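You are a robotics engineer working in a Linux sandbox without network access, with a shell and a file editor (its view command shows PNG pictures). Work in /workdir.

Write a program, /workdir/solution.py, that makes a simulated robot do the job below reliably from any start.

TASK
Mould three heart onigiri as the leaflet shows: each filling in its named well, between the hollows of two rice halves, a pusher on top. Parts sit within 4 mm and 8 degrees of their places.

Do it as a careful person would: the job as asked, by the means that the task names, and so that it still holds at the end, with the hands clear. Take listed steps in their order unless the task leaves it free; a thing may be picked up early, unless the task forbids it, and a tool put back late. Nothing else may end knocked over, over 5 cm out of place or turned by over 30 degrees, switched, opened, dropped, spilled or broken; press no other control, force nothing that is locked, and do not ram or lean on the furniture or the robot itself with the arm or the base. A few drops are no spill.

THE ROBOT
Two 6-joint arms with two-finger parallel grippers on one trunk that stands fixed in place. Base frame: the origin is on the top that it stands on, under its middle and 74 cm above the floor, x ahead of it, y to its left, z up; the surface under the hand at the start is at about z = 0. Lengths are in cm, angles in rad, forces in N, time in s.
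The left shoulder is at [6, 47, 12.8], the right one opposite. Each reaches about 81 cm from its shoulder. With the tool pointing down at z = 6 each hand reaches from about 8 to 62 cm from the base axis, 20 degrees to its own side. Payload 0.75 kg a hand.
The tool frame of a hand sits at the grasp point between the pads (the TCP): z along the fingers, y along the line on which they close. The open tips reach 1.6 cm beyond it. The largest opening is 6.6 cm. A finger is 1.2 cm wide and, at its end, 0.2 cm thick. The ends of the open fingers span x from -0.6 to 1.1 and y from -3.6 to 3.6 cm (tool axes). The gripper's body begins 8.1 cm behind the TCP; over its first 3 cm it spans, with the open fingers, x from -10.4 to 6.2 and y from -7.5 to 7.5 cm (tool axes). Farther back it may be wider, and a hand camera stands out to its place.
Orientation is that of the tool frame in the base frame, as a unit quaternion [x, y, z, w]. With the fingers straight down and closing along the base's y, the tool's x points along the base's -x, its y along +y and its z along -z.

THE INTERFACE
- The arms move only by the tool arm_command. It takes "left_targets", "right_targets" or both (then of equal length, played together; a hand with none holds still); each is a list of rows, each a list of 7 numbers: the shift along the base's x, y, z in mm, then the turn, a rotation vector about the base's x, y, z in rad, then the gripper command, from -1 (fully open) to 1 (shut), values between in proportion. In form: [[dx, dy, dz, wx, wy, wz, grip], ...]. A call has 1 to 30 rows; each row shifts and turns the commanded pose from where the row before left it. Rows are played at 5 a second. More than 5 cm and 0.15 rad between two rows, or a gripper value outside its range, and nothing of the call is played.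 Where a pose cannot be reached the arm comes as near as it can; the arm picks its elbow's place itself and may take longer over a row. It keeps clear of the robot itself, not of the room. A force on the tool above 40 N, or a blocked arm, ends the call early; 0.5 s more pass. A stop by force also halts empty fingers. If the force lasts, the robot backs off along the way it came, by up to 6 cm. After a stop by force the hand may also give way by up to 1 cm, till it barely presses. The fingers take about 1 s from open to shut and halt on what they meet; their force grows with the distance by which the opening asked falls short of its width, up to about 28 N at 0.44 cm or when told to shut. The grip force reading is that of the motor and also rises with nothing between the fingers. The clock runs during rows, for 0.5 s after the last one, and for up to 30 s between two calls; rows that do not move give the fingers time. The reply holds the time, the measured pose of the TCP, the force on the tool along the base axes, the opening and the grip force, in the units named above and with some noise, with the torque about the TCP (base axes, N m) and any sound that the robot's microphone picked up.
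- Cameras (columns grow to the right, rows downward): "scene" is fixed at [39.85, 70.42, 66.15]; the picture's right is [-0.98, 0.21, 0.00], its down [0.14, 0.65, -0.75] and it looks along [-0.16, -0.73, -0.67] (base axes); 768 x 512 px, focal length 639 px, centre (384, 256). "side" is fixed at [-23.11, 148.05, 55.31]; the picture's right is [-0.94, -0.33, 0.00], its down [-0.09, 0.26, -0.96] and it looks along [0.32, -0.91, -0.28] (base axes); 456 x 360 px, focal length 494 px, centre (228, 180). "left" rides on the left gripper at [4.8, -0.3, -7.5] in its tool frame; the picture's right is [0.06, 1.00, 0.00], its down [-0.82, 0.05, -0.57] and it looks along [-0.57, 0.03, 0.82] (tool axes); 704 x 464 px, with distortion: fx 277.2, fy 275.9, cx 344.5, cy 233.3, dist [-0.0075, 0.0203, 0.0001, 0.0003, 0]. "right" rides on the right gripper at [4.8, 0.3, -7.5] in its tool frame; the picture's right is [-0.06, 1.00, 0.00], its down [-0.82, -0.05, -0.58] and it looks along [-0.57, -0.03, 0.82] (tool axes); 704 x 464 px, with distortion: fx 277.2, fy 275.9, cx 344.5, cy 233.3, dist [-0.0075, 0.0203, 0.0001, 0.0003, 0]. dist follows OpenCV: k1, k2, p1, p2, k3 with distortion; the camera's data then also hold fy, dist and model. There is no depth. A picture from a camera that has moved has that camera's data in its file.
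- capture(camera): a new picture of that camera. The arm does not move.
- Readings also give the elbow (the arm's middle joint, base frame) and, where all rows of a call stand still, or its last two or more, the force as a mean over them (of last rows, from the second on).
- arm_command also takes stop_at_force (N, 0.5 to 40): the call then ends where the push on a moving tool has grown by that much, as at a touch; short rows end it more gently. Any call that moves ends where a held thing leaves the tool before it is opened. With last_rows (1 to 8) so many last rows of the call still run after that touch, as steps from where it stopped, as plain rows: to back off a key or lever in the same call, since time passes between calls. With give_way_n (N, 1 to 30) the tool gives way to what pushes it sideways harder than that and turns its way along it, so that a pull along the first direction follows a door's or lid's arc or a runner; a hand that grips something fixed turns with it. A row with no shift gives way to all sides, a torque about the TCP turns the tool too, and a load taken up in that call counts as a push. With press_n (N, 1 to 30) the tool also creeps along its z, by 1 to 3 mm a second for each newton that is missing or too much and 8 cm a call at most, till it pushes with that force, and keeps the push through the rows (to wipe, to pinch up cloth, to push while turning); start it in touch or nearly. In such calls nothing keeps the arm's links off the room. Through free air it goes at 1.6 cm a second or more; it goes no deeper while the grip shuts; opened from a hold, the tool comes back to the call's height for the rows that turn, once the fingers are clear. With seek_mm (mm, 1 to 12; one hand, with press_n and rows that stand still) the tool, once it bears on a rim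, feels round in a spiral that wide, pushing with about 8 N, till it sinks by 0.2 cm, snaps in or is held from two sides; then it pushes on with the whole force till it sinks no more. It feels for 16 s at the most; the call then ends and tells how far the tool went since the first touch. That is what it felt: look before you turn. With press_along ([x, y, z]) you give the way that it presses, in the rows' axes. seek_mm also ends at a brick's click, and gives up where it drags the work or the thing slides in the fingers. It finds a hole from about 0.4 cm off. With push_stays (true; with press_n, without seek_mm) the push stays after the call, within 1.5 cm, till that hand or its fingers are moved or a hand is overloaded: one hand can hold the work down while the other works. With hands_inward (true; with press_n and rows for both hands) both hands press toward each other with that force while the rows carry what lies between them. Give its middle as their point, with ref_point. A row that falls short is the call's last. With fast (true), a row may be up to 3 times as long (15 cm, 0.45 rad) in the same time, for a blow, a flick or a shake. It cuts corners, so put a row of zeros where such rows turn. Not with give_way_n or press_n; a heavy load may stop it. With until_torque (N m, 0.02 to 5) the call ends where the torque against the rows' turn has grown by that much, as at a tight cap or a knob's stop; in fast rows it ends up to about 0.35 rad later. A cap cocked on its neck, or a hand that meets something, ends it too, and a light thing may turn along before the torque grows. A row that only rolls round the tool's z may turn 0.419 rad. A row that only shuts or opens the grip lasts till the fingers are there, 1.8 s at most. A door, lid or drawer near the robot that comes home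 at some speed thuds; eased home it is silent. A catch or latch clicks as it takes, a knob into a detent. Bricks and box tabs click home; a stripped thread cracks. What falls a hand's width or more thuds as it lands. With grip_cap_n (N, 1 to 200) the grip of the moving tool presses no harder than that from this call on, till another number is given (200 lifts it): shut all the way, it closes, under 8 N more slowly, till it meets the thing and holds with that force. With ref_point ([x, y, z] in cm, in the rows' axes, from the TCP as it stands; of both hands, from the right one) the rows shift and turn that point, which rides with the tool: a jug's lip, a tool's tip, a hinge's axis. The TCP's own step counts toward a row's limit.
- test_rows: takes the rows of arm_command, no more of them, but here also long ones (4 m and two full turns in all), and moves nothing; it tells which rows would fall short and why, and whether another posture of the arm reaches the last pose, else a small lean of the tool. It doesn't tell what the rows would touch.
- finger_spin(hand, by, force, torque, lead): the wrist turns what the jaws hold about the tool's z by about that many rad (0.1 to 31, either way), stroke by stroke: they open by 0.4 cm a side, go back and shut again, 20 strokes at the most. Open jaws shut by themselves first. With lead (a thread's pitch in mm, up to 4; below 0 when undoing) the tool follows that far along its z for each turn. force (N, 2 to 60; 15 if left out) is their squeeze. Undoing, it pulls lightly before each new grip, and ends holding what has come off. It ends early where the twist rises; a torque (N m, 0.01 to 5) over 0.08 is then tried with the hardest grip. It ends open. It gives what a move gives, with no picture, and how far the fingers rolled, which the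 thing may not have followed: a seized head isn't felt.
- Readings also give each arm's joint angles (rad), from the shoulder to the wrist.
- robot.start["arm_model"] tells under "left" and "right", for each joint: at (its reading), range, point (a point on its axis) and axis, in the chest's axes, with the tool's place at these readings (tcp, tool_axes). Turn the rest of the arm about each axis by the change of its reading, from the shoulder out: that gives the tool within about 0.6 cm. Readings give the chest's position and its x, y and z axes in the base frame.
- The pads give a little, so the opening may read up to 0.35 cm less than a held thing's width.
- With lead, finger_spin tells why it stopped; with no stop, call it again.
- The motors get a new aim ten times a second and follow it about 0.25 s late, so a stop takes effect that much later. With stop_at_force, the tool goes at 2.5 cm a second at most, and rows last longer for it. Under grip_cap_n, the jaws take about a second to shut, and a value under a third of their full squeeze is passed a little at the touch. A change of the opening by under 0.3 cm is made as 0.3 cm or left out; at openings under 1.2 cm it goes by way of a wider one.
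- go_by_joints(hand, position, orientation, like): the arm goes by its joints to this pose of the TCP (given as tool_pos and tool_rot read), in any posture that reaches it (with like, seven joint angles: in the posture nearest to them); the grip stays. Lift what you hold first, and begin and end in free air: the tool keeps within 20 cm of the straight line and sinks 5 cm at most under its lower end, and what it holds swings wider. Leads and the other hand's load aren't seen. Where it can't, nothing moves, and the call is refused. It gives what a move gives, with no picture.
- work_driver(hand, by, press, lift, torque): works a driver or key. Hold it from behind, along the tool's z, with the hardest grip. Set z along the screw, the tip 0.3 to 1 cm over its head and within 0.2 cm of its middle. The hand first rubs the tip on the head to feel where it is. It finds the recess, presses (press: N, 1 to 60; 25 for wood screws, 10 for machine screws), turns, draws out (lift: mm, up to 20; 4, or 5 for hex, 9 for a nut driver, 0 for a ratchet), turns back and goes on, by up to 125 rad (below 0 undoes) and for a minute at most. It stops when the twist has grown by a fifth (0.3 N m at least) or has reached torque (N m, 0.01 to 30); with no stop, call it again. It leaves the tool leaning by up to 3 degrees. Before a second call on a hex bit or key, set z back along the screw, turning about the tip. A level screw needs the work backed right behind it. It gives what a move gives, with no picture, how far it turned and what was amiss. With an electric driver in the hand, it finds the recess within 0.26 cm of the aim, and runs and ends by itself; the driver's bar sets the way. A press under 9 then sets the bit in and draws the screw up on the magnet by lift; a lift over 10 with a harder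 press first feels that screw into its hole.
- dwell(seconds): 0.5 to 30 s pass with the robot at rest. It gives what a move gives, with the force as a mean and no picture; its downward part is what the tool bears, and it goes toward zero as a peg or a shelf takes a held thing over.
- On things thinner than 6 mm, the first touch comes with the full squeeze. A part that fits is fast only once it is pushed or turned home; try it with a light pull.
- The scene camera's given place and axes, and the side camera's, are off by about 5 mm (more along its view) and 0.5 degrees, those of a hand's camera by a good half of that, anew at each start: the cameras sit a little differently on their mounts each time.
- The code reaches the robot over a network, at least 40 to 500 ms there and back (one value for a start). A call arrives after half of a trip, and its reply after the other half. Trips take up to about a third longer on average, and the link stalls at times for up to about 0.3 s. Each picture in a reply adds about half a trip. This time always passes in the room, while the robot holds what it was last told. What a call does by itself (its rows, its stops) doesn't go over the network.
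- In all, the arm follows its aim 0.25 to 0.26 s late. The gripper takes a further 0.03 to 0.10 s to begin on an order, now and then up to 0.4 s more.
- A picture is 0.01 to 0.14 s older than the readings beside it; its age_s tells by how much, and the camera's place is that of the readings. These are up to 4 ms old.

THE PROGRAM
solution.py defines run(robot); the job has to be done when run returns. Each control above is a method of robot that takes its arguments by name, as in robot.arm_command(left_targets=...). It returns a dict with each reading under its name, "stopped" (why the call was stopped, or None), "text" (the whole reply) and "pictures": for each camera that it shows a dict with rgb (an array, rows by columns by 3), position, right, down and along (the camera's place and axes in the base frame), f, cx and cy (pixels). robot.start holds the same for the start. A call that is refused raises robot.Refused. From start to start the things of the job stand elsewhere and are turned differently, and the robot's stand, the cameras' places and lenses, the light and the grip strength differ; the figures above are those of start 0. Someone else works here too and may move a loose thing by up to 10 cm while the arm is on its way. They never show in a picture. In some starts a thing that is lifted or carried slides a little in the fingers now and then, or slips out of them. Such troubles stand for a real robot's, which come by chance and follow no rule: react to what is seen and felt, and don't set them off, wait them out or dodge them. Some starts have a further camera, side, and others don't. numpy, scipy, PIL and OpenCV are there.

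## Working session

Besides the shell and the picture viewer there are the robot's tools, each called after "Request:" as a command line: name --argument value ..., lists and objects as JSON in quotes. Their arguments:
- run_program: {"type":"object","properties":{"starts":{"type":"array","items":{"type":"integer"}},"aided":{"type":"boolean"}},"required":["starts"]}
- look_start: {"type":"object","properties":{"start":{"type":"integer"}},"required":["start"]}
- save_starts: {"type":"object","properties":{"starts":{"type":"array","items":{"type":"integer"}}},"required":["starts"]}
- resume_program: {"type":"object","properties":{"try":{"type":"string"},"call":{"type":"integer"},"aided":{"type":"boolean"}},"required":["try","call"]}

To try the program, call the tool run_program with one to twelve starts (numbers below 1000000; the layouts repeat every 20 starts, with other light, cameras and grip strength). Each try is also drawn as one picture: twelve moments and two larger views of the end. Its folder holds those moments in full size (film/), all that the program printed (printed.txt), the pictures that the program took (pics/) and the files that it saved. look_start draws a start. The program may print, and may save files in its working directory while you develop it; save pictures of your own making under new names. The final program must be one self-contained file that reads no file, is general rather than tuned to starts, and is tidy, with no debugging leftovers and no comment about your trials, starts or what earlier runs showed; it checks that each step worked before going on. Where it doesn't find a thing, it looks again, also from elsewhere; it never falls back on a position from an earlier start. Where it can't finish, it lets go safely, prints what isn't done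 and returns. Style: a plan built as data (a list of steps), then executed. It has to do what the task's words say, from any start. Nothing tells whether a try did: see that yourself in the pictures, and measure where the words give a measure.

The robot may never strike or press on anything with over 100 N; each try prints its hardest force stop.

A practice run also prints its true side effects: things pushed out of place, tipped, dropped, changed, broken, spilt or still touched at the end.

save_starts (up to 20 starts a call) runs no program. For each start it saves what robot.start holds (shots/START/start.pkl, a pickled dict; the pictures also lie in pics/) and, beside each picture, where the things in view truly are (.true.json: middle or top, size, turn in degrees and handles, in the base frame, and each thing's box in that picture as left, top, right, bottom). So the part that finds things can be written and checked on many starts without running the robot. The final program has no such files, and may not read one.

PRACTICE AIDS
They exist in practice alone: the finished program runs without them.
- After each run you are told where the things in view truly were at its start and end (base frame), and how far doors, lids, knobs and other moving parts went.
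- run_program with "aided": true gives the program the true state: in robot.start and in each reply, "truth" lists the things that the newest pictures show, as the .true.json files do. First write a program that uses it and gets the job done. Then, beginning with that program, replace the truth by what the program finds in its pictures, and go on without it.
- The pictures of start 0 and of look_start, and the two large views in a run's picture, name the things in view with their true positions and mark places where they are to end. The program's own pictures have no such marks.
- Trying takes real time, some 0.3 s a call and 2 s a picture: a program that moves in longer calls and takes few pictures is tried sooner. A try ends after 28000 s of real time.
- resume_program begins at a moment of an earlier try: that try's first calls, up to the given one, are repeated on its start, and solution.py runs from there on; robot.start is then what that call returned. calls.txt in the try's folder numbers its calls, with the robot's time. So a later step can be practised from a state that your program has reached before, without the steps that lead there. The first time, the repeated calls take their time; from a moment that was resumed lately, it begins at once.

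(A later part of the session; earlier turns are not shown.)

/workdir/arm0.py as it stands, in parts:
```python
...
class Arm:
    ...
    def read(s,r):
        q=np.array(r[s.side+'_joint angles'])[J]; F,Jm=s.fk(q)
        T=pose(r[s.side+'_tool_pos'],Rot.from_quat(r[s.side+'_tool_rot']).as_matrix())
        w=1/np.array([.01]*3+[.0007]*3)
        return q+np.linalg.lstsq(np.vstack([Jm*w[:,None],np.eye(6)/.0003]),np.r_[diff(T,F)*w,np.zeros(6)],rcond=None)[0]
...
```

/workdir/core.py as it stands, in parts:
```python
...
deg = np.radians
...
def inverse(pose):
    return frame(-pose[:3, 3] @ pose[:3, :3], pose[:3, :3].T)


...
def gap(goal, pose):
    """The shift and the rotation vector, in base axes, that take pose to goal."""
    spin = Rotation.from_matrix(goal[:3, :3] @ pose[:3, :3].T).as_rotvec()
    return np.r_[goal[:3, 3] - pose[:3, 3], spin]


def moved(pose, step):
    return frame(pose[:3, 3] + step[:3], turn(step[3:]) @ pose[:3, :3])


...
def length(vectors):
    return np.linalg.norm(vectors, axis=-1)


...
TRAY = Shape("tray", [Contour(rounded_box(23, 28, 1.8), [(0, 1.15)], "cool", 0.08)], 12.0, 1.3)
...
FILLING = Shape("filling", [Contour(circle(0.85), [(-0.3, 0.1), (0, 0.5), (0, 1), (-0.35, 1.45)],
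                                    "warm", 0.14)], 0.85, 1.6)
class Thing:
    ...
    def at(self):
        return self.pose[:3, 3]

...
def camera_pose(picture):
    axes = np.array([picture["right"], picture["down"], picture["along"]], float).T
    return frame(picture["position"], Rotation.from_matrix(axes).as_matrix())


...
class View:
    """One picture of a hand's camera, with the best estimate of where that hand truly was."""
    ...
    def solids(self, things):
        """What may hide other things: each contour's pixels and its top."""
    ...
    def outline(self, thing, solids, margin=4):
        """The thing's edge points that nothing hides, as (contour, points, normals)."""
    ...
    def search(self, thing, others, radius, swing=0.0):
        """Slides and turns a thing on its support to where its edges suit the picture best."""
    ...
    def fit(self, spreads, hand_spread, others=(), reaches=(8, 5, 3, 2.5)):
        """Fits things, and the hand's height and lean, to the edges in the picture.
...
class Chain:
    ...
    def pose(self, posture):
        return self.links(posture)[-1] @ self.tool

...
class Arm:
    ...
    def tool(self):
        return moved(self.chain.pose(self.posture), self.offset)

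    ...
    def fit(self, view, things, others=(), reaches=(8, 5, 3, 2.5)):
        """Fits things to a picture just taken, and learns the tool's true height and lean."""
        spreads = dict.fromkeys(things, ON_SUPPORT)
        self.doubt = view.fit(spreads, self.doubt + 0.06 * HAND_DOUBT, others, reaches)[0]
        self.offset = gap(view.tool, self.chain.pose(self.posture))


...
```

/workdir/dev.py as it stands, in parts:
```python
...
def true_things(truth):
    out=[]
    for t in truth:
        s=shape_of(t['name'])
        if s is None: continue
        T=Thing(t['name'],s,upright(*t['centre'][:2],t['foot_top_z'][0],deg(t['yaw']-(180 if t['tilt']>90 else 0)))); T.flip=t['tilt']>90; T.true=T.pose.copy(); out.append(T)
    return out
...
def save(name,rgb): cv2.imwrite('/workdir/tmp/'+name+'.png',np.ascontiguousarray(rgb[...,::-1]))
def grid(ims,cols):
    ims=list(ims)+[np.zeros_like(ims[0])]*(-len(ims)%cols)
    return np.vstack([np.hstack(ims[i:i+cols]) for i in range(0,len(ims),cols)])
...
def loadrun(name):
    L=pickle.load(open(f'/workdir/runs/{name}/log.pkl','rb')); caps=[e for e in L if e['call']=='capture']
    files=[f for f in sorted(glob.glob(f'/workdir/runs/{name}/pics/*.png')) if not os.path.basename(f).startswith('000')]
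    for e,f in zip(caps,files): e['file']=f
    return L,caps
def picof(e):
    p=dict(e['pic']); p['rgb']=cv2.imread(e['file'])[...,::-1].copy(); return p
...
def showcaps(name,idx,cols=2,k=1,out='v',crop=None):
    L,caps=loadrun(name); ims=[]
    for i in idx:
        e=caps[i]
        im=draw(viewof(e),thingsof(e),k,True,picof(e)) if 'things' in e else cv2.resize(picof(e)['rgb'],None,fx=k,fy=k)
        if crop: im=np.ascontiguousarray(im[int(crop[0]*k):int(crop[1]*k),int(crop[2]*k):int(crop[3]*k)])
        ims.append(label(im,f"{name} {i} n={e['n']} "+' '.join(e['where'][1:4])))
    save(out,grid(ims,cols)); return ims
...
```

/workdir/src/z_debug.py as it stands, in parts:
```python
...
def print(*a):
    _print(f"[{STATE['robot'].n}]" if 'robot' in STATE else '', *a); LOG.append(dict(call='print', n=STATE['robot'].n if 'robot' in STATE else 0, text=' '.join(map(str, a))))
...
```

```bash
cd /workdir && cat >> dev.py <<'EOF'
def calls(name,lo,hi,what=None):
    L,caps=loadrun(name); idx={e['n']:i for i,e in enumerate(caps)}
    for e in L:
        if not lo<=e['n']<=hi: continue
        if e['call']=='print': print('     >>',e['text'][:200]); continue
        if 'r' not in e: continue
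        r=e['r']; w=' '.join(x for x in e['where'] if x not in('send','follow','look','perform','carry_out','debug_run','run'))
        if e['call']=='capture':
            s='PIC %d '%idx[e['n']]+(str(e['offset'][2:5]*[1,57.3,57.3])+' doubt '+str(e['doubt'][2:5]*[1,57.3,57.3]) if 'offset' in e else '')
        else:
            side='left' if 'left_targets' in e['kw'] else 'right'
            s='%2d rows'%len(e['kw'].get(side+'_targets',[]))+' %s w%.2f F%s'%(np.array(r[side+'_tool_pos']),r[side+'_grip_width'],np.array(r[side+'_contact_force']).round(0))+(' miss %s'%(e['miss'][:3]) if 'miss' in e else '')+(' STOP' if r['stopped'] else '')
        tr=''
        if what and r.get('truth'):
            for t in r['truth']:
                if 'tilt' in t and what(t): tr+=' | %s %s y%.0f t%d'%(t['name'][:6],t['centre'],t['yaw'],t['tilt'])
        print(e['n'],'%.1f'%e['t'],w[:28].ljust(28),s,tr)
EOF
python3 -c "
from dev import *
calls('006_start8',1,36,lambda t:'rice' in t['name'] and 'half' in t['name'] and t['centre'][0]<30 and t['centre'][1]<26)
calls('006_start8',305,320,lambda t:'half' in t['name'] and (t['centre'][2]>3.5 or t['centre'][1]>5))
" | cut -c1-260
```

```text
1 3.5 travel travel park           12 rows [ 24.84 -42.03  18.06] w6.60 F[5. 2. 4.] miss [-0.14 -0.02  0.07]  | rice h [25.9, 20.5, 1.2] y-89 t0
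2 8.5 travel travel station true_s 20 rows [31.96 10.12 24.09] w6.60 F[ 5. -5.  2.] miss [-0.01  0.15  0.08]  | rice h [25.9, 20.5, 1.2] y-89 t0
3 8.5 station true_survey <module> PIC 0 [0. 0. 0.] doubt [0.8 4.  4. ]  | rice h [25.9, 20.5, 1.2] y-89 t0
4 11.8 travel travel station true_s 11 rows [34.09 37.12 24.01] w6.60 F[-4. -1. -2.] miss [0.12 0.1  0.02]  | rice h [25.9, 20.5, 1.2] y-89 t0
5 11.8 station true_survey <module> PIC 1 [0. 0. 0.] doubt [0.8 4.  4. ]  | rice h [25.9, 20.5, 1.2] y-89 t0
6 14.3 travel travel station true_s  6 rows [33.91 30.02 23.8 ] w6.60 F[-5.  4. -4.] miss [-0.09 -0.03 -0.19]  | rice h [25.9, 20.5, 1.2] y-89 t0
7 14.3 station true_survey <module> PIC 2 [0. 0. 0.] doubt [0.8 4.  4. ]  | rice h [25.9, 20.5, 1.2] y-89 t0
8 21.8 travel travel pick           29 rows [42.39 18.58  9.79] w6.60 F[  9. -10.  -0.] miss [ 0.03 -0.25 -0.33]  | rice h [25.9, 20.5, 1.2] y-89 t0
9 21.8 sight_part pick <module>     PIC 3 [ 0.11 -0.83  3.3 ] doubt [0.11 0.87 0.54]  | rice h [25.9, 20.5, 1.2] y-89 t0
10 24.2 settle pick                   5 rows [42.32 18.69  5.16] w6.60 F[ 1. -3.  2.] miss [-0.05 -0.05  0.08]  | rice h [25.9, 20.5, 1.2] y-89 t0
11 24.2 sight_part pick <module>     PIC 4 [ 0.2  -1.65  2.75] doubt [0.15 1.03 0.78]  | rice h [25.9, 20.5, 1.2] y-89 t0
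     >> the lower half is not where it was
12 26.7 settle let_go                 7 rows [42.27 18.6  11.85] w6.60 F[-2.  2. -6.] miss [ 0.02 -0.01  0.09]  | rice h [25.9, 20.5, 1.2] y-89 t0
13 33.7 travel travel station true_s 30 rows [29.87 24.15 24.52] w6.60 F[ 6. -5.  3.]  | rice h [25.9, 20.5, 1.2] y-89 t0
14 36.4 travel travel station true_s 10 rows [32.14 10.16 23.79] w6.60 F[-5.  7. -3.] miss [0.13 0.15 0.02]  | rice h [25.9, 20.5, 1.2] y-89 t0
15 36.4 station true_survey <module> PIC 5 [ 0.2  -1.65  2.75] doubt [0.8 4.  4. ]  | rice h [25.9, 20.5, 1.2] y-89 t0
16 39.9 travel travel station true_s 11 rows [33.87 37.12 24.27] w6.60 F[ 7. -2.  3.] miss [-0.13  0.11  0.48]  | rice h [25.9, 20.5, 1.2] y-89 t0
17 39.9 station true_survey <module> PIC 6 [ 0.2  -1.65  2.75] doubt [0.8 4.  4. ]  | rice h [25.9, 20.5, 1.2] y-89 t0
18 47.4 travel travel pick           30 rows [34.03 18.95  9.59] w6.60 F[ 7. -9.  0.] miss [-0.06 -0.25 -0.55]  | rice h [25.9, 20.5, 1.2] y-89 t0
19 47.4 sight_part pick <module>     PIC 7 [ 0.04 -1.01  1.93] doubt [0.06 0.47 0.42]  | rice h [25.9, 20.5, 1.2] y-89 t0
20 49.7 settle pick                   5 rows [34.21 18.93  5.04] w6.60 F[-0. -2.  4.] miss [-0.02 -0.09 -0.13]  | rice h [25.9, 20.5, 1.2] y-89 t0
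21 49.7 sight_part pick <module>     PIC 8 [ 0.07 -1.25  1.83] doubt [0.04 0.53 0.37]  | rice h [25.9, 20.5, 1.2] y-89 t0
22 51.3 settle pick                   2 rows [34.39 18.95  4.15] w6.60 F[ 0. -2.  3.] miss [ 0.06 -0.07  0.06]  | rice h [25.9, 20.5, 1.2] y-89 t0
23 52.6 settle pick                   3 rows [34.26 19.1   2.87] w6.60 F[ 1. -2.  3.] miss [-0.03  0.1  -0.02]  | rice h [25.9, 20.5, 1.2] y-89 t0
24 53.7 settle pick                   2 rows [34.35 19.03  2.74] w6.60 F[ 2. -2.  3.] miss [ 0.04  0.07 -0.13]  | rice h [25.9, 20.5, 1.2] y-89 t0
25 54.8 settle pick                   2 rows [34.32 19.04  2.88] w6.60 F[ 4. -8. -3.] miss [-0.03  0.04 -0.06]  | rice h [25.9, 20.5, 1.2] y-89 t0
26 54.8 sight_part pick <module>     PIC 9 [ 0.09 -1.31  1.84] doubt [0.05 0.7  0.36]  | rice h [25.9, 20.5, 1.2] y-89 t0
27 57.9 squeeze pick <module>         4 rows [34.34 19.05  2.97] w4.65 F[ 1. -3. -0.]  | rice h [25.9, 20.5, 1.2] y-89 t0
28 57.9 sight_part pick <module>     PIC 10 [ 0.11 -1.32  1.83] doubt [0.05 0.68 0.32]  | rice h [25.9, 20.5, 1.2] y-89 t0
29 60.8 settle pick                   4 rows [34.32 19.07  5.58] w1.77 F[-1.  0.  0.] miss [0.05 0.09 0.17] STOP  | rice h [25.9, 20.5, 1.2] y-89 t0
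     >> the left arm stopped: stopped in row 4 (left hand): the held thing left the tool; the commanded pose is now the measured one
30 62.1 set_opening let_go <module>   2 rows [34.31 19.07  5.57] w2.46 F[ 1. -0.  1.]  | rice h [25.9, 20.5, 1.2] y-89 t0
31 64.3 settle let_go                 7 rows [34.16 19.19 11.7 ] w2.46 F[ 0.  1. -5.] miss [-0.19  0.11 -0.15]  | rice h [25.9, 20.5, 1.2] y-89 t0
32 66.0 set_opening let_go <module>   2 rows [34.17 19.2  11.8 ] w6.60 F[ 1.  1. -5.]  | rice h [25.9, 20.5, 1.2] y-89 t0
33 72.9 travel travel station true_s 30 rows [33.34 15.58 17.03] w6.60 F[-0. -0. -6.]  | rice h [25.9, 20.5, 1.2] y-89 t0
34 74.6 travel travel station true_s  5 rows [32.12 10.12 24.07] w6.60 F[-5.  6. -5.] miss [0.1  0.11 0.11]  | rice h [25.9, 20.5, 1.2] y-89 t0
35 74.6 station true_survey <module> PIC 11 [ 0.11 -1.32  1.83] doubt [0.8 4.  4. ]  | rice h [25.9, 20.5, 1.2] y-89 t0
36 77.9 travel travel station true_s 11 rows [33.87 37.12 24.02] w6.60 F[ 0. -1.  3.] miss [-0.1   0.08  0.16]  | rice h [25.9, 20.5, 1.2] y-89 t0
305 430.9 settle pick                   2 rows [34.83 28.87  2.99] w6.60 F[ 5. -5. -2.] miss [0.03 0.04 0.06]  | rice h [26.3, 30.1, 1.2] y82 t180 | rice h [34.6, 29.7, 1.2] y89 t180
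306 430.9 sight_part pick <module>     PIC 109 [ 0.1  -1.45  1.58] doubt [0.05 1.08 0.46]  | rice h [26.3, 30.1, 1.2] y82 t180 | rice h [34.6, 29.7, 1.2] y89 t180
307 434.1 squeeze pick <module>         4 rows [34.85 28.84  3.  ] w4.62 F[ 4. -4. -0.]  | rice h [26.3, 30.1, 1.2] y82 t180 | rice h [34.7, 29.7, 1.2] y89 t180
308 434.1 sight_part pick <module>     PIC 110 [ 0.13 -1.09  1.39] doubt [0.05 1.16 0.41]  | rice h [26.3, 30.1, 1.2] y82 t180 | rice h [34.7, 29.7, 1.2] y89 t180
309 436.1 settle pick                   4 rows [34.87 28.75  5.58] w4.62 F[ 0.  0. -6.] miss [-0.   -0.05  0.1 ]  | rice h [26.3, 30.1, 1.2] y82 t180 | rice h [34.7, 29.5, 3.8] y89 t180
310 436.1 pick <module> _run_code      PIC 111 [ 0.13 -1.09  1.39] doubt [0.08 1.32 0.57]  | rice h [26.3, 30.1, 1.2] y82 t180 | rice h [34.7, 29.5, 3.9] y89 t180
311 440.2 travel travel place          18 rows [32.26 11.87 10.68] w2.07 F[-2.  3. -1.] miss [ 2.18 16.56 -1.47] STOP  | rice h [26.3, 30.1, 1.2] y82 t180 | rice h [33.2, 21.1, 1.2] y73 t180
     >> t=416 upper half>salmon h180 t20 | [0.24 0.12 2.5 ] yaw -3 tilt 0
     >> the left arm stopped: stopped in row 10 (left hand): the held thing left the tool; the commanded pose is now the measured one
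312 441.9 set_opening let_go <module>   2 rows [32.26 11.86 10.69] w2.83 F[-1.  2. -1.]  | rice h [26.3, 30.1, 1.2] y82 t180 | rice h [33.2, 21.1, 1.2] y73 t180
313 443.0 settle let_go                 2 rows [32.14 12.   11.48] w2.83 F[-0.  1. -5.] miss [-0.13  0.1  -0.36]  | rice h [26.3, 30.1, 1.2] y82 t180 | rice h [33.2, 21.1, 1.2] y73 t180
314 444.7 set_opening let_go <module>   2 rows [32.17 11.96 11.58] w6.60 F[-1. -0. -4.]  | rice h [26.3, 30.1, 1.2] y82 t180 | rice h [33.2, 21.1, 1.2] y73 t180
315 451.8 travel travel station true_s 30 rows [32.34 12.1  11.65] w6.60 F[ 7. -7. -0.]  | rice h [26.3, 30.1, 1.2] y82 t180 | rice h [33.2, 21.1, 1.2] y73 t180
316 454.7 travel travel station true_s 11 rows [32.1  10.23 23.84] w6.60 F[-6.  6. -5.] miss [ 0.08  0.22 -0.04]  | rice h [26.3, 30.1, 1.2] y82 t180 | rice h [33.2, 21.1, 1.2] y73 t180
317 454.7 station true_survey <module> PIC 112 [ 0.13 -1.09  1.39] doubt [0.8 4.  4. ]  | rice h [26.3, 30.1, 1.2] y82 t180 | rice h [33.2, 21.1, 1.2] y73 t180
318 458.1 travel travel station true_s 12 rows [34.17 37.08 24.18] w6.60 F[-6. -1. -4.] miss [0.15 0.04 0.31]  | rice h [26.3, 30.1, 1.2] y82 t180 | rice h [33.2, 21.1, 1.2] y73 t180
319 458.1 station true_survey <module> PIC 113 [ 0.13 -1.09  1.39] doubt [0.8 4.  4. ]  | rice h [26.3, 30.1, 1.2] y82 t180 | rice h [33.2, 21.1, 1.2] y73 t180
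320 465.8 travel travel pick           30 rows [32.96 20.24 10.64] w6.60 F[ 7. -8.  0.]  | rice h [26.3, 30.1, 1.2] y82 t180 | rice h [33.2, 21.1, 1.2] y73 t180
```

```bash
cd /workdir && python3 -c "
from dev import *
calls('006_start4',1,62,lambda t:'half' in t['name'] and t['centre'][2]>1.3)
ims=showcaps('006_start4',[3,13,14],cols=3)+showcaps('006_start8',[3],cols=3)+showcaps('006_start0',[84,90,91,93],cols=3)+showcaps('006_start2',[90],cols=3)
save('v',grid(ims,3))
" | cut -c1-220
```

```text
1 2.9 travel travel park            9 rows [ 24.87 -41.85  18.12] w6.59 F[6. 2. 3.] miss [-0.11  0.18  0.1 ] 
2 7.5 travel travel station true_s 20 rows [31.98 10.11 24.16] w6.59 F[ 2. -0. -3.] miss [-0.03  0.09  0.23] 
3 7.5 station true_survey <module> PIC 0 [0. 0. 0.] doubt [0.8 4.  4. ] 
4 10.9 travel travel station true_s 12 rows [34.18 37.25 23.81] w6.59 F[-6. -1. -4.] miss [ 0.23  0.27 -0.13] 
5 10.9 station true_survey <module> PIC 1 [0. 0. 0.] doubt [0.8 4.  4. ] 
6 12.8 travel travel station true_s  6 rows [33.94 29.89 23.9 ] w6.59 F[-6.  2. -3.] miss [-0.08 -0.14 -0.13] 
7 12.8 station true_survey <module> PIC 2 [0. 0. 0.] doubt [0.8 4.  4. ] 
8 18.9 travel travel pick           24 rows [25.72 20.39 10.45] w6.59 F[ 1. -1.  4.] miss [-0.04 -0.05 -0.23] 
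9 18.9 sight_part pick <module>     PIC 3 [ 0.01 -1.8  -1.84] doubt [0.07 0.3  0.23] 
10 21.1 settle pick                   6 rows [26.18 20.99  5.35] w6.59 F[ 1. -2.  4.] miss [ 0.11 -0.02  0.03] 
11 21.1 sight_part pick <module>     PIC 4 [ 0.01 -1.79 -1.64] doubt [0.09 0.38 0.34] 
     >> the lower half is not where it was
12 23.3 settle let_go                 7 rows [26.2  21.05 12.38] w6.59 F[-0. -1. -6.] miss [ 0.09 -0.02  0.4 ] 
13 28.8 travel travel station true_s 24 rows [31.79 10.22 24.03] w6.59 F[ 6. -5.  2.] miss [-0.2   0.22 -0.02] 
14 28.8 station true_survey <module> PIC 5 [ 0.01 -1.79 -1.64] doubt [0.8 4.  4. ] 
15 32.0 travel travel station true_s 12 rows [34.13 37.12 23.94] w6.59 F[-4.  0. -2.] miss [ 0.16  0.09 -0.04] 
16 32.0 station true_survey <module> PIC 6 [ 0.01 -1.79 -1.64] doubt [0.8 4.  4. ] 
17 38.1 travel travel pick           25 rows [34.18 20.   10.7 ] w6.59 F[-4.  5. -0.] miss [ 0.13 -0.13  0.04] 
18 38.1 sight_part pick <module>     PIC 7 [ 0.03 -1.81 -2.11] doubt [0.04 0.27 0.32] 
19 40.2 settle pick                   6 rows [34.29 20.67  5.13] w6.59 F[ 1. -1.  3.] miss [-0.01 -0.03 -0.15] 
20 40.2 sight_part pick <module>     PIC 8 [-0.01 -1.88 -1.93] doubt [0.05 0.49 0.38] 
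21 41.4 settle pick                   2 rows [34.26 20.68  4.31] w6.59 F[1. 0. 4.] miss [0.01 0.01 0.02] 
22 42.6 settle pick                   3 rows [34.22 20.74  2.97] w6.59 F[ 1. -1.  3.] miss [-0.05  0.06 -0.14] 
23 43.6 settle pick                   2 rows [34.18 20.74  2.88] w6.59 F[ 6. -5. -3.] miss [-0.15  0.05 -0.23] 
24 44.5 settle pick                   2 rows [34.18 20.71  2.99] w6.59 F[ 5. -4. -4.] miss [-0.13  0.03 -0.11] 
25 44.5 sight_part pick <module>     PIC 9 [-0.01 -1.84 -1.83] doubt [0.04 0.64 0.38] 
26 45.7 settle pick                   2 rows [34.37 20.75  3.07] w6.59 F[ 7. -5. -2.] miss [ 0.09  0.06 -0.06] 
27 46.7 settle pick                   2 rows [34.28 20.75  3.23] w6.59 F[ 3. -3. -3.] miss [-0.01  0.08  0.16] 
28 47.7 settle pick                   2 rows [34.37 20.62  3.16] w6.59 F[-1.  2.  2.] miss [ 0.09 -0.07  0.05] 
29 47.7 sight_part pick <module>     PIC 10 [-0.01 -1.73 -1.93] doubt [0.04 0.68 0.38] 
30 50.6 squeeze pick <module>         4 rows [34.32 20.58  3.12] w4.67 F[-0.  1.  4.] 
31 50.6 sight_part pick <module>     PIC 11 [ 0.05 -1.91 -1.86] doubt [0.05 0.71 0.39] 
32 52.2 settle pick                   4 rows [34.25 20.61  5.73] w4.65 F[-0. -0. -4.] miss [0.01 0.05 0.1 ]  | rice h [33.2, 20.0, 3.8] y-95 t0
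33 52.2 pick <module> _run_code      PIC 12 [ 0.05 -1.91 -1.86] doubt [0.08 0.85 0.53]  | rice h [33.2, 20.0, 3.8] y-95 t0
34 57.8 travel travel place          24 rows [21.45 -5.07 12.23] w4.65 F[-4. 10. -3.] miss [-0.09  0.16 -0.09]  | rice h [21.5, -6.3, 10.8] y42 t2
35 57.8 sight_mould place <module>   PIC 13 [0.14 4.41 0.62] doubt [0.08 0.6  0.34]  | rice h [21.5, -6.3, 10.8] y42 t2
36 59.5 settle place                  4 rows [22.2  -3.87  9.34] w4.65 F[  4. -11.  -0.] miss [-0.19 -0.15  0.07]  | rice h [22.4, -5.3, 8.1] y41 t7
37 59.5 sight_mould place <module>   PIC 14 [0.37 4.03 1.24] doubt [0.13 0.54 0.65]  | rice h [22.4, -5.3, 8.1] y41 t7
38 60.9 settle place                  3 rows [22.44 -3.93  7.9 ] w4.65 F[ 1. -0.  2.] miss [ 0.08  0.03 -0.05]  | rice h [22.6, -5.4, 6.7] y41 t7
39 61.8 settle place                  2 rows [22.29 -3.98  7.87] w4.65 F[ 0. -1.  3.] miss [-0.04  0.   -0.01]  | rice h [22.5, -5.4, 6.6] y41 t7
40 61.8 sight_mould place <module>   PIC 15 [0.45 3.57 0.62] doubt [0.06 0.29 0.3 ]  | rice h [22.5, -5.4, 6.6] y41 t7
41 63.0 settle place                  2 rows [22.47 -4.23  7.92] w4.65 F[-4.  8. -2.] miss [-0.08 -0.11  0.12]  | rice h [22.6, -5.6, 6.7] y41 t6
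42 64.0 settle place                  2 rows [22.57 -4.25  7.9 ] w4.65 F[-1.  1.  1.] miss [ 0.1  -0.06  0.12]  | rice h [22.8, -5.6, 6.7] y41 t6
43 64.9 settle place                  2 rows [22.48 -4.23  7.84] w4.65 F[-2.  7. -0.] miss [ 0.05 -0.05  0.02]  | rice h [22.7, -5.6, 6.6] y41 t6
44 64.9 sight_mould place <module>   PIC 16 [0.47 3.51 0.53] doubt [0.06 0.32 0.34]  | rice h [22.7, -5.6, 6.6] y41 t6
45 66.1 settle place                  2 rows [22.5  -4.41  7.78] w4.65 F[-2.  7.  0.] miss [ 0.05 -0.2  -0.08]  | rice h [22.7, -5.8, 6.5] y41 t6
46 67.1 settle place                  2 rows [22.48 -4.25  7.75] w4.65 F[ 0. -2. -4.] miss [-0.04 -0.08 -0.11]  | rice h [22.7, -5.7, 6.5] y41 t6
47 68.1 settle place                  2 rows [22.54 -4.26  7.94] w4.65 F[ 2. -8. -1.] miss [ 0.07 -0.06  0.1 ]  | rice h [22.7, -5.6, 6.7] y41 t6
48 68.1 sight_mould place <module>   PIC 17 [0.5  3.56 0.87] doubt [0.06 0.34 0.36]  | rice h [22.7, -5.6, 6.7] y41 t6
49 69.4 settle place                  3 rows [22.57 -4.25  7.  ] w4.67 F[ 2. -2.  6.] miss [ 0.07 -0.06  0.41]  | rice h [22.7, -5.6, 5.9] y41 t1
50 70.4 settle place                  2 rows [22.54 -4.22  6.79] w4.69 F[ 2. -1.  4.] miss [ 0.08 -0.05  0.17]  | rice h [22.7, -5.5, 5.8] y42 t6
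51 71.4 settle place                  2 rows [22.51 -4.17  6.66] w4.69 F[1. 2. 4.] miss [0.09 0.02 0.04]  | rice h [22.7, -5.5, 5.7] y43 t9
52 71.4 sight_mould place <module>   PIC 18 [0.48 3.51 0.34] doubt [0.05 0.31 0.28]  | rice h [22.7, -5.5, 5.7] y43 t9
     >>    slid [ 0.13  0.01 -0.53  0.79 -3.64 -0.44] 0.81
53 73.0 settle place                  2 rows [22.44 -4.23  6.11] w4.79 F[  3. -10.  -0.] miss [-0.15 -0.11  0.06]  | rice h [22.6, -5.6, 5.6] y42 t19
54 74.2 settle place                  2 rows [22.53 -4.07  6.1 ] w4.79 F[ 2. -9. -2.] miss [-0.08  0.1   0.02]  | rice h [22.7, -5.4, 5.6] y42 t22
55 75.2 settle place                  2 rows [22.53 -4.07  6.1 ] w4.79 F[ 2. -6. -1.] miss [-0.09  0.12  0.  ]  | rice h [22.7, -5.4, 5.6] y42 t22
56 75.2 sight_mould place <module>   PIC 19 [0.55 3.46 0.52] doubt [0.04 0.42 0.27]  | rice h [22.7, -5.4, 5.6] y42 t22
57 77.2 set_opening place <module>    2 rows [22.39 -4.1   6.11] w5.38 F[ 1. -2.  1.]  | rice h [22.7, -6.0, 2.8] y33 t91
58 77.2 place <module> _run_code     PIC 20 [0.55 3.46 0.52] doubt [0.04 0.42 0.27]  | rice h [22.7, -6.0, 2.8] y34 t90
59 78.9 settle place                  5 rows [22.29 -3.81 10.48] w5.38 F[ 0. -1. -5.] miss [-0.13  0.15 -0.41]  | rice h [22.7, -6.0, 2.8] y34 t90
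60 80.5 set_opening place <module>    2 rows [22.25 -3.83 10.5 ] w6.57 F[ 2. -3.  2.]  | rice h [22.7, -6.0, 2.8] y34 t90
61 80.5 sight_mould place <module>   PIC 21 [ 0.65 -2.29  0.21] doubt [0.04 0.25 0.21]  | rice h [22.7, -6.0, 2.8] y34 t90
     >> t=32 lower half>plum h-132 t15 | [0.41 0.71 2.8 ] yaw -9 tilt 90
62 86.5 travel travel pick           24 rows [42.58 20.74 10.57] w6.57 F[10. -7.  1.] miss [0.15 0.14 0.1 ]  | rice h [22.7, -6.0, 2.8] y34 t90
```

View /workdir/tmp/v.png

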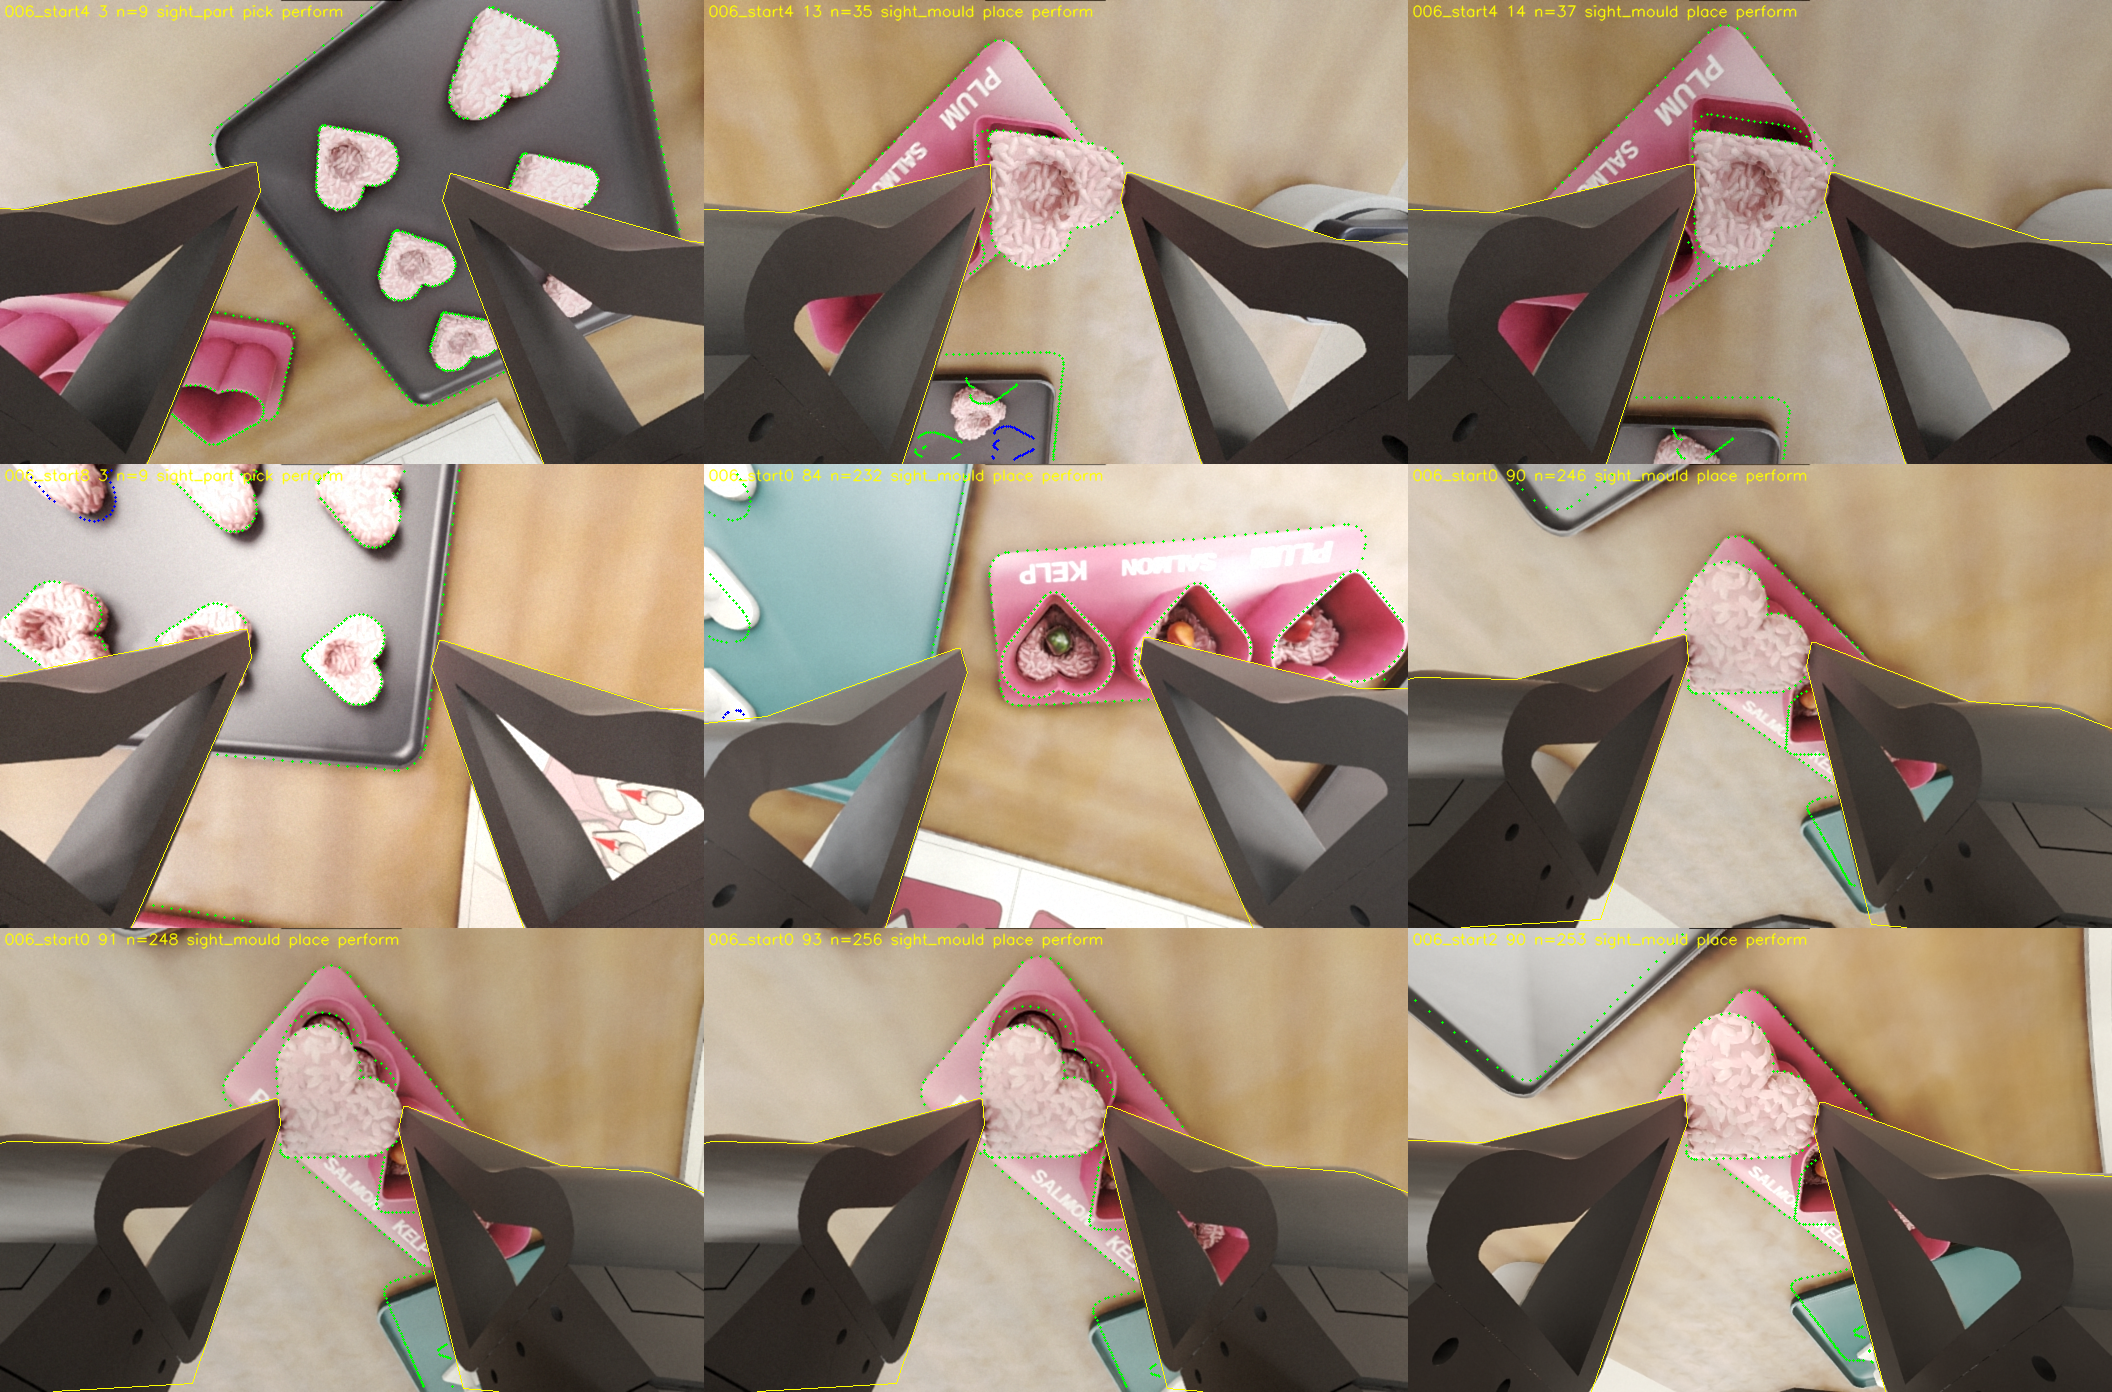

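```bash
cd /workdir && python3 -c "
from dev import *
calls('006_start4',8,16,lambda t:'half' in t['name'] and t['tilt']<90)
calls('006_start8',8,16,lambda t:'half' in t['name'] and t['tilt']<90)
ims=showcaps('006_start4',[0,1,4],cols=3)+showcaps('006_start8',[0,1,4],cols=3)+showcaps('006_start16',[0,1,2],cols=3)
save('v',grid(ims,3))
" | cut -c1-260
cat > tmp/reg2.py <<'EOF'
from dev import *
import sys
def reg(name):
    L,caps=loadrun(name); out=[]
    for i,e in enumerate(caps):
        if 'nominal' not in e: continue
        p=picof(e); read=camera_pose(p)@inverse(e['nominal'])
        v=View(p,e['tool'],e['mount'],e['opening'])
        T=true_things([t for t in e['r']['truth'] if 'centre' in t and 'foot_top_z' in t])
        heldk=[d for d in e['things'] if d['held']]
        if heldk and 'sight_mould' in e['where']: continue
        if e['opening']<3: continue
        v.tool=read.copy()
        held=[t for t in T if t.at[2]>0.5]; T=[t for t in T if t.at[2]<=0.5]; sol=v.solids(T+held)
        for t in T: v.outline(t,sol)
        G=sorted([t for t in T if t.shown>0.2 and length(t.at-v.tool[:3,3])<(45 if v.tool[2,3]>17 else 24)],key=lambda t:length(t.at-v.tool[:3,3])+20*(t.shape is TRAY)+3*(t.shape is FILLING))
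        if not G: continue
        oth=[t for t in T if t not in G]+held
        prev=[o for o in out if o['side']==e['side'] and o['sup']>0.7 and o['sd'][3]<0.01]
        if prev:
            o=min(prev,key=lambda o:length(o['read'][:3,3]-read[:3,3])); v.tool=moved(read,gap(o['true'],o['read']))
        p0=G[0].pose.copy(); v.search(G[0],oth,3.0 if not prev else 1.5,deg(12 if not prev else 0)); back=p0@inverse(G[0].pose); v.tool=back@v.tool
        for t in G: t.pose=t.true.copy()
        sd=v.fit({t:np.array([.03,.03,0,0,0,.005]) for t in G},np.array([1,1,1,.08,.08,.08])*(0.4 if prev else 1),oth,(18,14,10,7,5,3,3,2.5))
        sup=np.average([t.support for t in G],weights=[t.shown*sum(len(c.normals) for c in t.shape.contours if c.cue)+1e-6 for t in G])
        out.append(dict(i=i,n=e['n'],side=e['side'],read=read,true=v.tool,sd=sd[0],sup=sup,where=e['where'][1:4]))
    pickle.dump(out,open(f'/workdir/tmp/reg_{name}.pkl','wb')); print(name,len(out))
for n in sys.argv[1:]: reg(n)
EOF
(python3 tmp/reg2.py 006_start0 006_start1 006_start8 & python3 tmp/reg2.py 006_start2 006_start4 006_start16; wait)
```

```text
8 18.9 travel travel pick           24 rows [25.72 20.39 10.45] w6.59 F[ 1. -1.  4.] miss [-0.04 -0.05 -0.23]  | rice h [25.0, 20.2, 1.2] y-87 t0 | rice h [33.3, 20.1, 1.2] y-96 t0 | rice h [41.6, 19.9, 1.2] y-89 t0
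9 18.9 sight_part pick <module>     PIC 3 [ 0.01 -1.8  -1.84] doubt [0.07 0.3  0.23]  | rice h [25.0, 20.2, 1.2] y-87 t0 | rice h [33.3, 20.1, 1.2] y-96 t0 | rice h [41.6, 19.9, 1.2] y-89 t0
10 21.1 settle pick                   6 rows [26.18 20.99  5.35] w6.59 F[ 1. -2.  4.] miss [ 0.11 -0.02  0.03]  | rice h [26.6, 17.6, 1.2] y-87 t0 | rice h [33.3, 20.1, 1.2] y-96 t0 | rice h [41.6, 19.9, 1.2] y-89 t0
11 21.1 sight_part pick <module>     PIC 4 [ 0.01 -1.79 -1.64] doubt [0.09 0.38 0.34]  | rice h [26.6, 17.6, 1.2] y-87 t0 | rice h [33.3, 20.1, 1.2] y-96 t0 | rice h [41.6, 19.9, 1.2] y-89 t0
     >> the lower half is not where it was
12 23.3 settle let_go                 7 rows [26.2  21.05 12.38] w6.59 F[-0. -1. -6.] miss [ 0.09 -0.02  0.4 ]  | rice h [26.6, 17.6, 1.2] y-87 t0 | rice h [33.3, 20.1, 1.2] y-96 t0 | rice h [41.6, 19.9, 1.2] y-89 t0
13 28.8 travel travel station true_s 24 rows [31.79 10.22 24.03] w6.59 F[ 6. -5.  2.] miss [-0.2   0.22 -0.02]  | rice h [26.6, 17.6, 1.2] y-87 t0 | rice h [33.3, 20.1, 1.2] y-96 t0 | rice h [41.6, 19.9, 1.2] y-89 t0
14 28.8 station true_survey <module> PIC 5 [ 0.01 -1.79 -1.64] doubt [0.8 4.  4. ]  | rice h [26.6, 17.6, 1.2] y-87 t0 | rice h [33.3, 20.1, 1.2] y-96 t0 | rice h [41.6, 19.9, 1.2] y-89 t0
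15 32.0 travel travel station true_s 12 rows [34.13 37.12 23.94] w6.59 F[-4.  0. -2.] miss [ 0.16  0.09 -0.04]  | rice h [26.6, 17.6, 1.2] y-87 t0 | rice h [33.3, 20.1, 1.2] y-96 t0 | rice h [41.6, 19.9, 1.2] y-89 t0
16 32.0 station true_survey <module> PIC 6 [ 0.01 -1.79 -1.64] doubt [0.8 4.  4. ]  | rice h [26.6, 17.6, 1.2] y-87 t0 | rice h [33.3, 20.1, 1.2] y-96 t0 | rice h [41.6, 19.9, 1.2] y-89 t0
8 21.8 travel travel pick           29 rows [42.39 18.58  9.79] w6.60 F[  9. -10.  -0.] miss [ 0.03 -0.25 -0.33]  | rice h [25.9, 20.5, 1.2] y-89 t0 | rice h [34.2, 20.1, 1.2] y-98 t0 | rice h [42.4, 19.7, 1.2] y-91 t0
9 21.8 sight_part pick <module>     PIC 3 [ 0.11 -0.83  3.3 ] doubt [0.11 0.87 0.54]  | rice h [25.9, 20.5, 1.2] y-89 t0 | rice h [34.2, 20.1, 1.2] y-98 t0 | rice h [42.4, 19.7, 1.2] y-91 t0
10 24.2 settle pick                   5 rows [42.32 18.69  5.16] w6.60 F[ 1. -3.  2.] miss [-0.05 -0.05  0.08]  | rice h [25.9, 20.5, 1.2] y-89 t0 | rice h [34.2, 20.1, 1.2] y-98 t0 | rice h [43.1, 22.6, 1.2] y-89 t0
11 24.2 sight_part pick <module>     PIC 4 [ 0.2  -1.65  2.75] doubt [0.15 1.03 0.78]  | rice h [25.9, 20.5, 1.2] y-89 t0 | rice h [34.2, 20.1, 1.2] y-98 t0 | rice h [43.1, 22.6, 1.2] y-89 t0
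     >> the lower half is not where it was
12 26.7 settle let_go                 7 rows [42.27 18.6  11.85] w6.60 F[-2.  2. -6.] miss [ 0.02 -0.01  0.09]  | rice h [25.9, 20.5, 1.2] y-89 t0 | rice h [34.2, 20.1, 1.2] y-98 t0 | rice h [43.1, 22.6, 1.2] y-89 t0
13 33.7 travel travel station true_s 30 rows [29.87 24.15 24.52] w6.60 F[ 6. -5.  3.]  | rice h [25.9, 20.5, 1.2] y-89 t0 | rice h [34.2, 20.1, 1.2] y-98 t0 | rice h [43.1, 22.6, 1.2] y-89 t0
14 36.4 travel travel station true_s 10 rows [32.14 10.16 23.79] w6.60 F[-5.  7. -3.] miss [0.13 0.15 0.02]  | rice h [25.9, 20.5, 1.2] y-89 t0 | rice h [34.2, 20.1, 1.2] y-98 t0 | rice h [43.1, 22.6, 1.2] y-89 t0
15 36.4 station true_survey <module> PIC 5 [ 0.2  -1.65  2.75] doubt [0.8 4.  4. ]  | rice h [25.9, 20.5, 1.2] y-89 t0 | rice h [34.2, 20.1, 1.2] y-98 t0 | rice h [43.1, 22.6, 1.2] y-89 t0
16 39.9 travel travel station true_s 11 rows [33.87 37.12 24.27] w6.60 F[ 7. -2.  3.] miss [-0.13  0.11  0.48]  | rice h [25.9, 20.5, 1.2] y-89 t0 | rice h [34.2, 20.1, 1.2] y-98 t0 | rice h [43.1, 22.6, 1.2] y-89 t0
006_start2 79
006_start4 44
006_start16 98
006_start0 81
006_start1 46
006_start8 92
```

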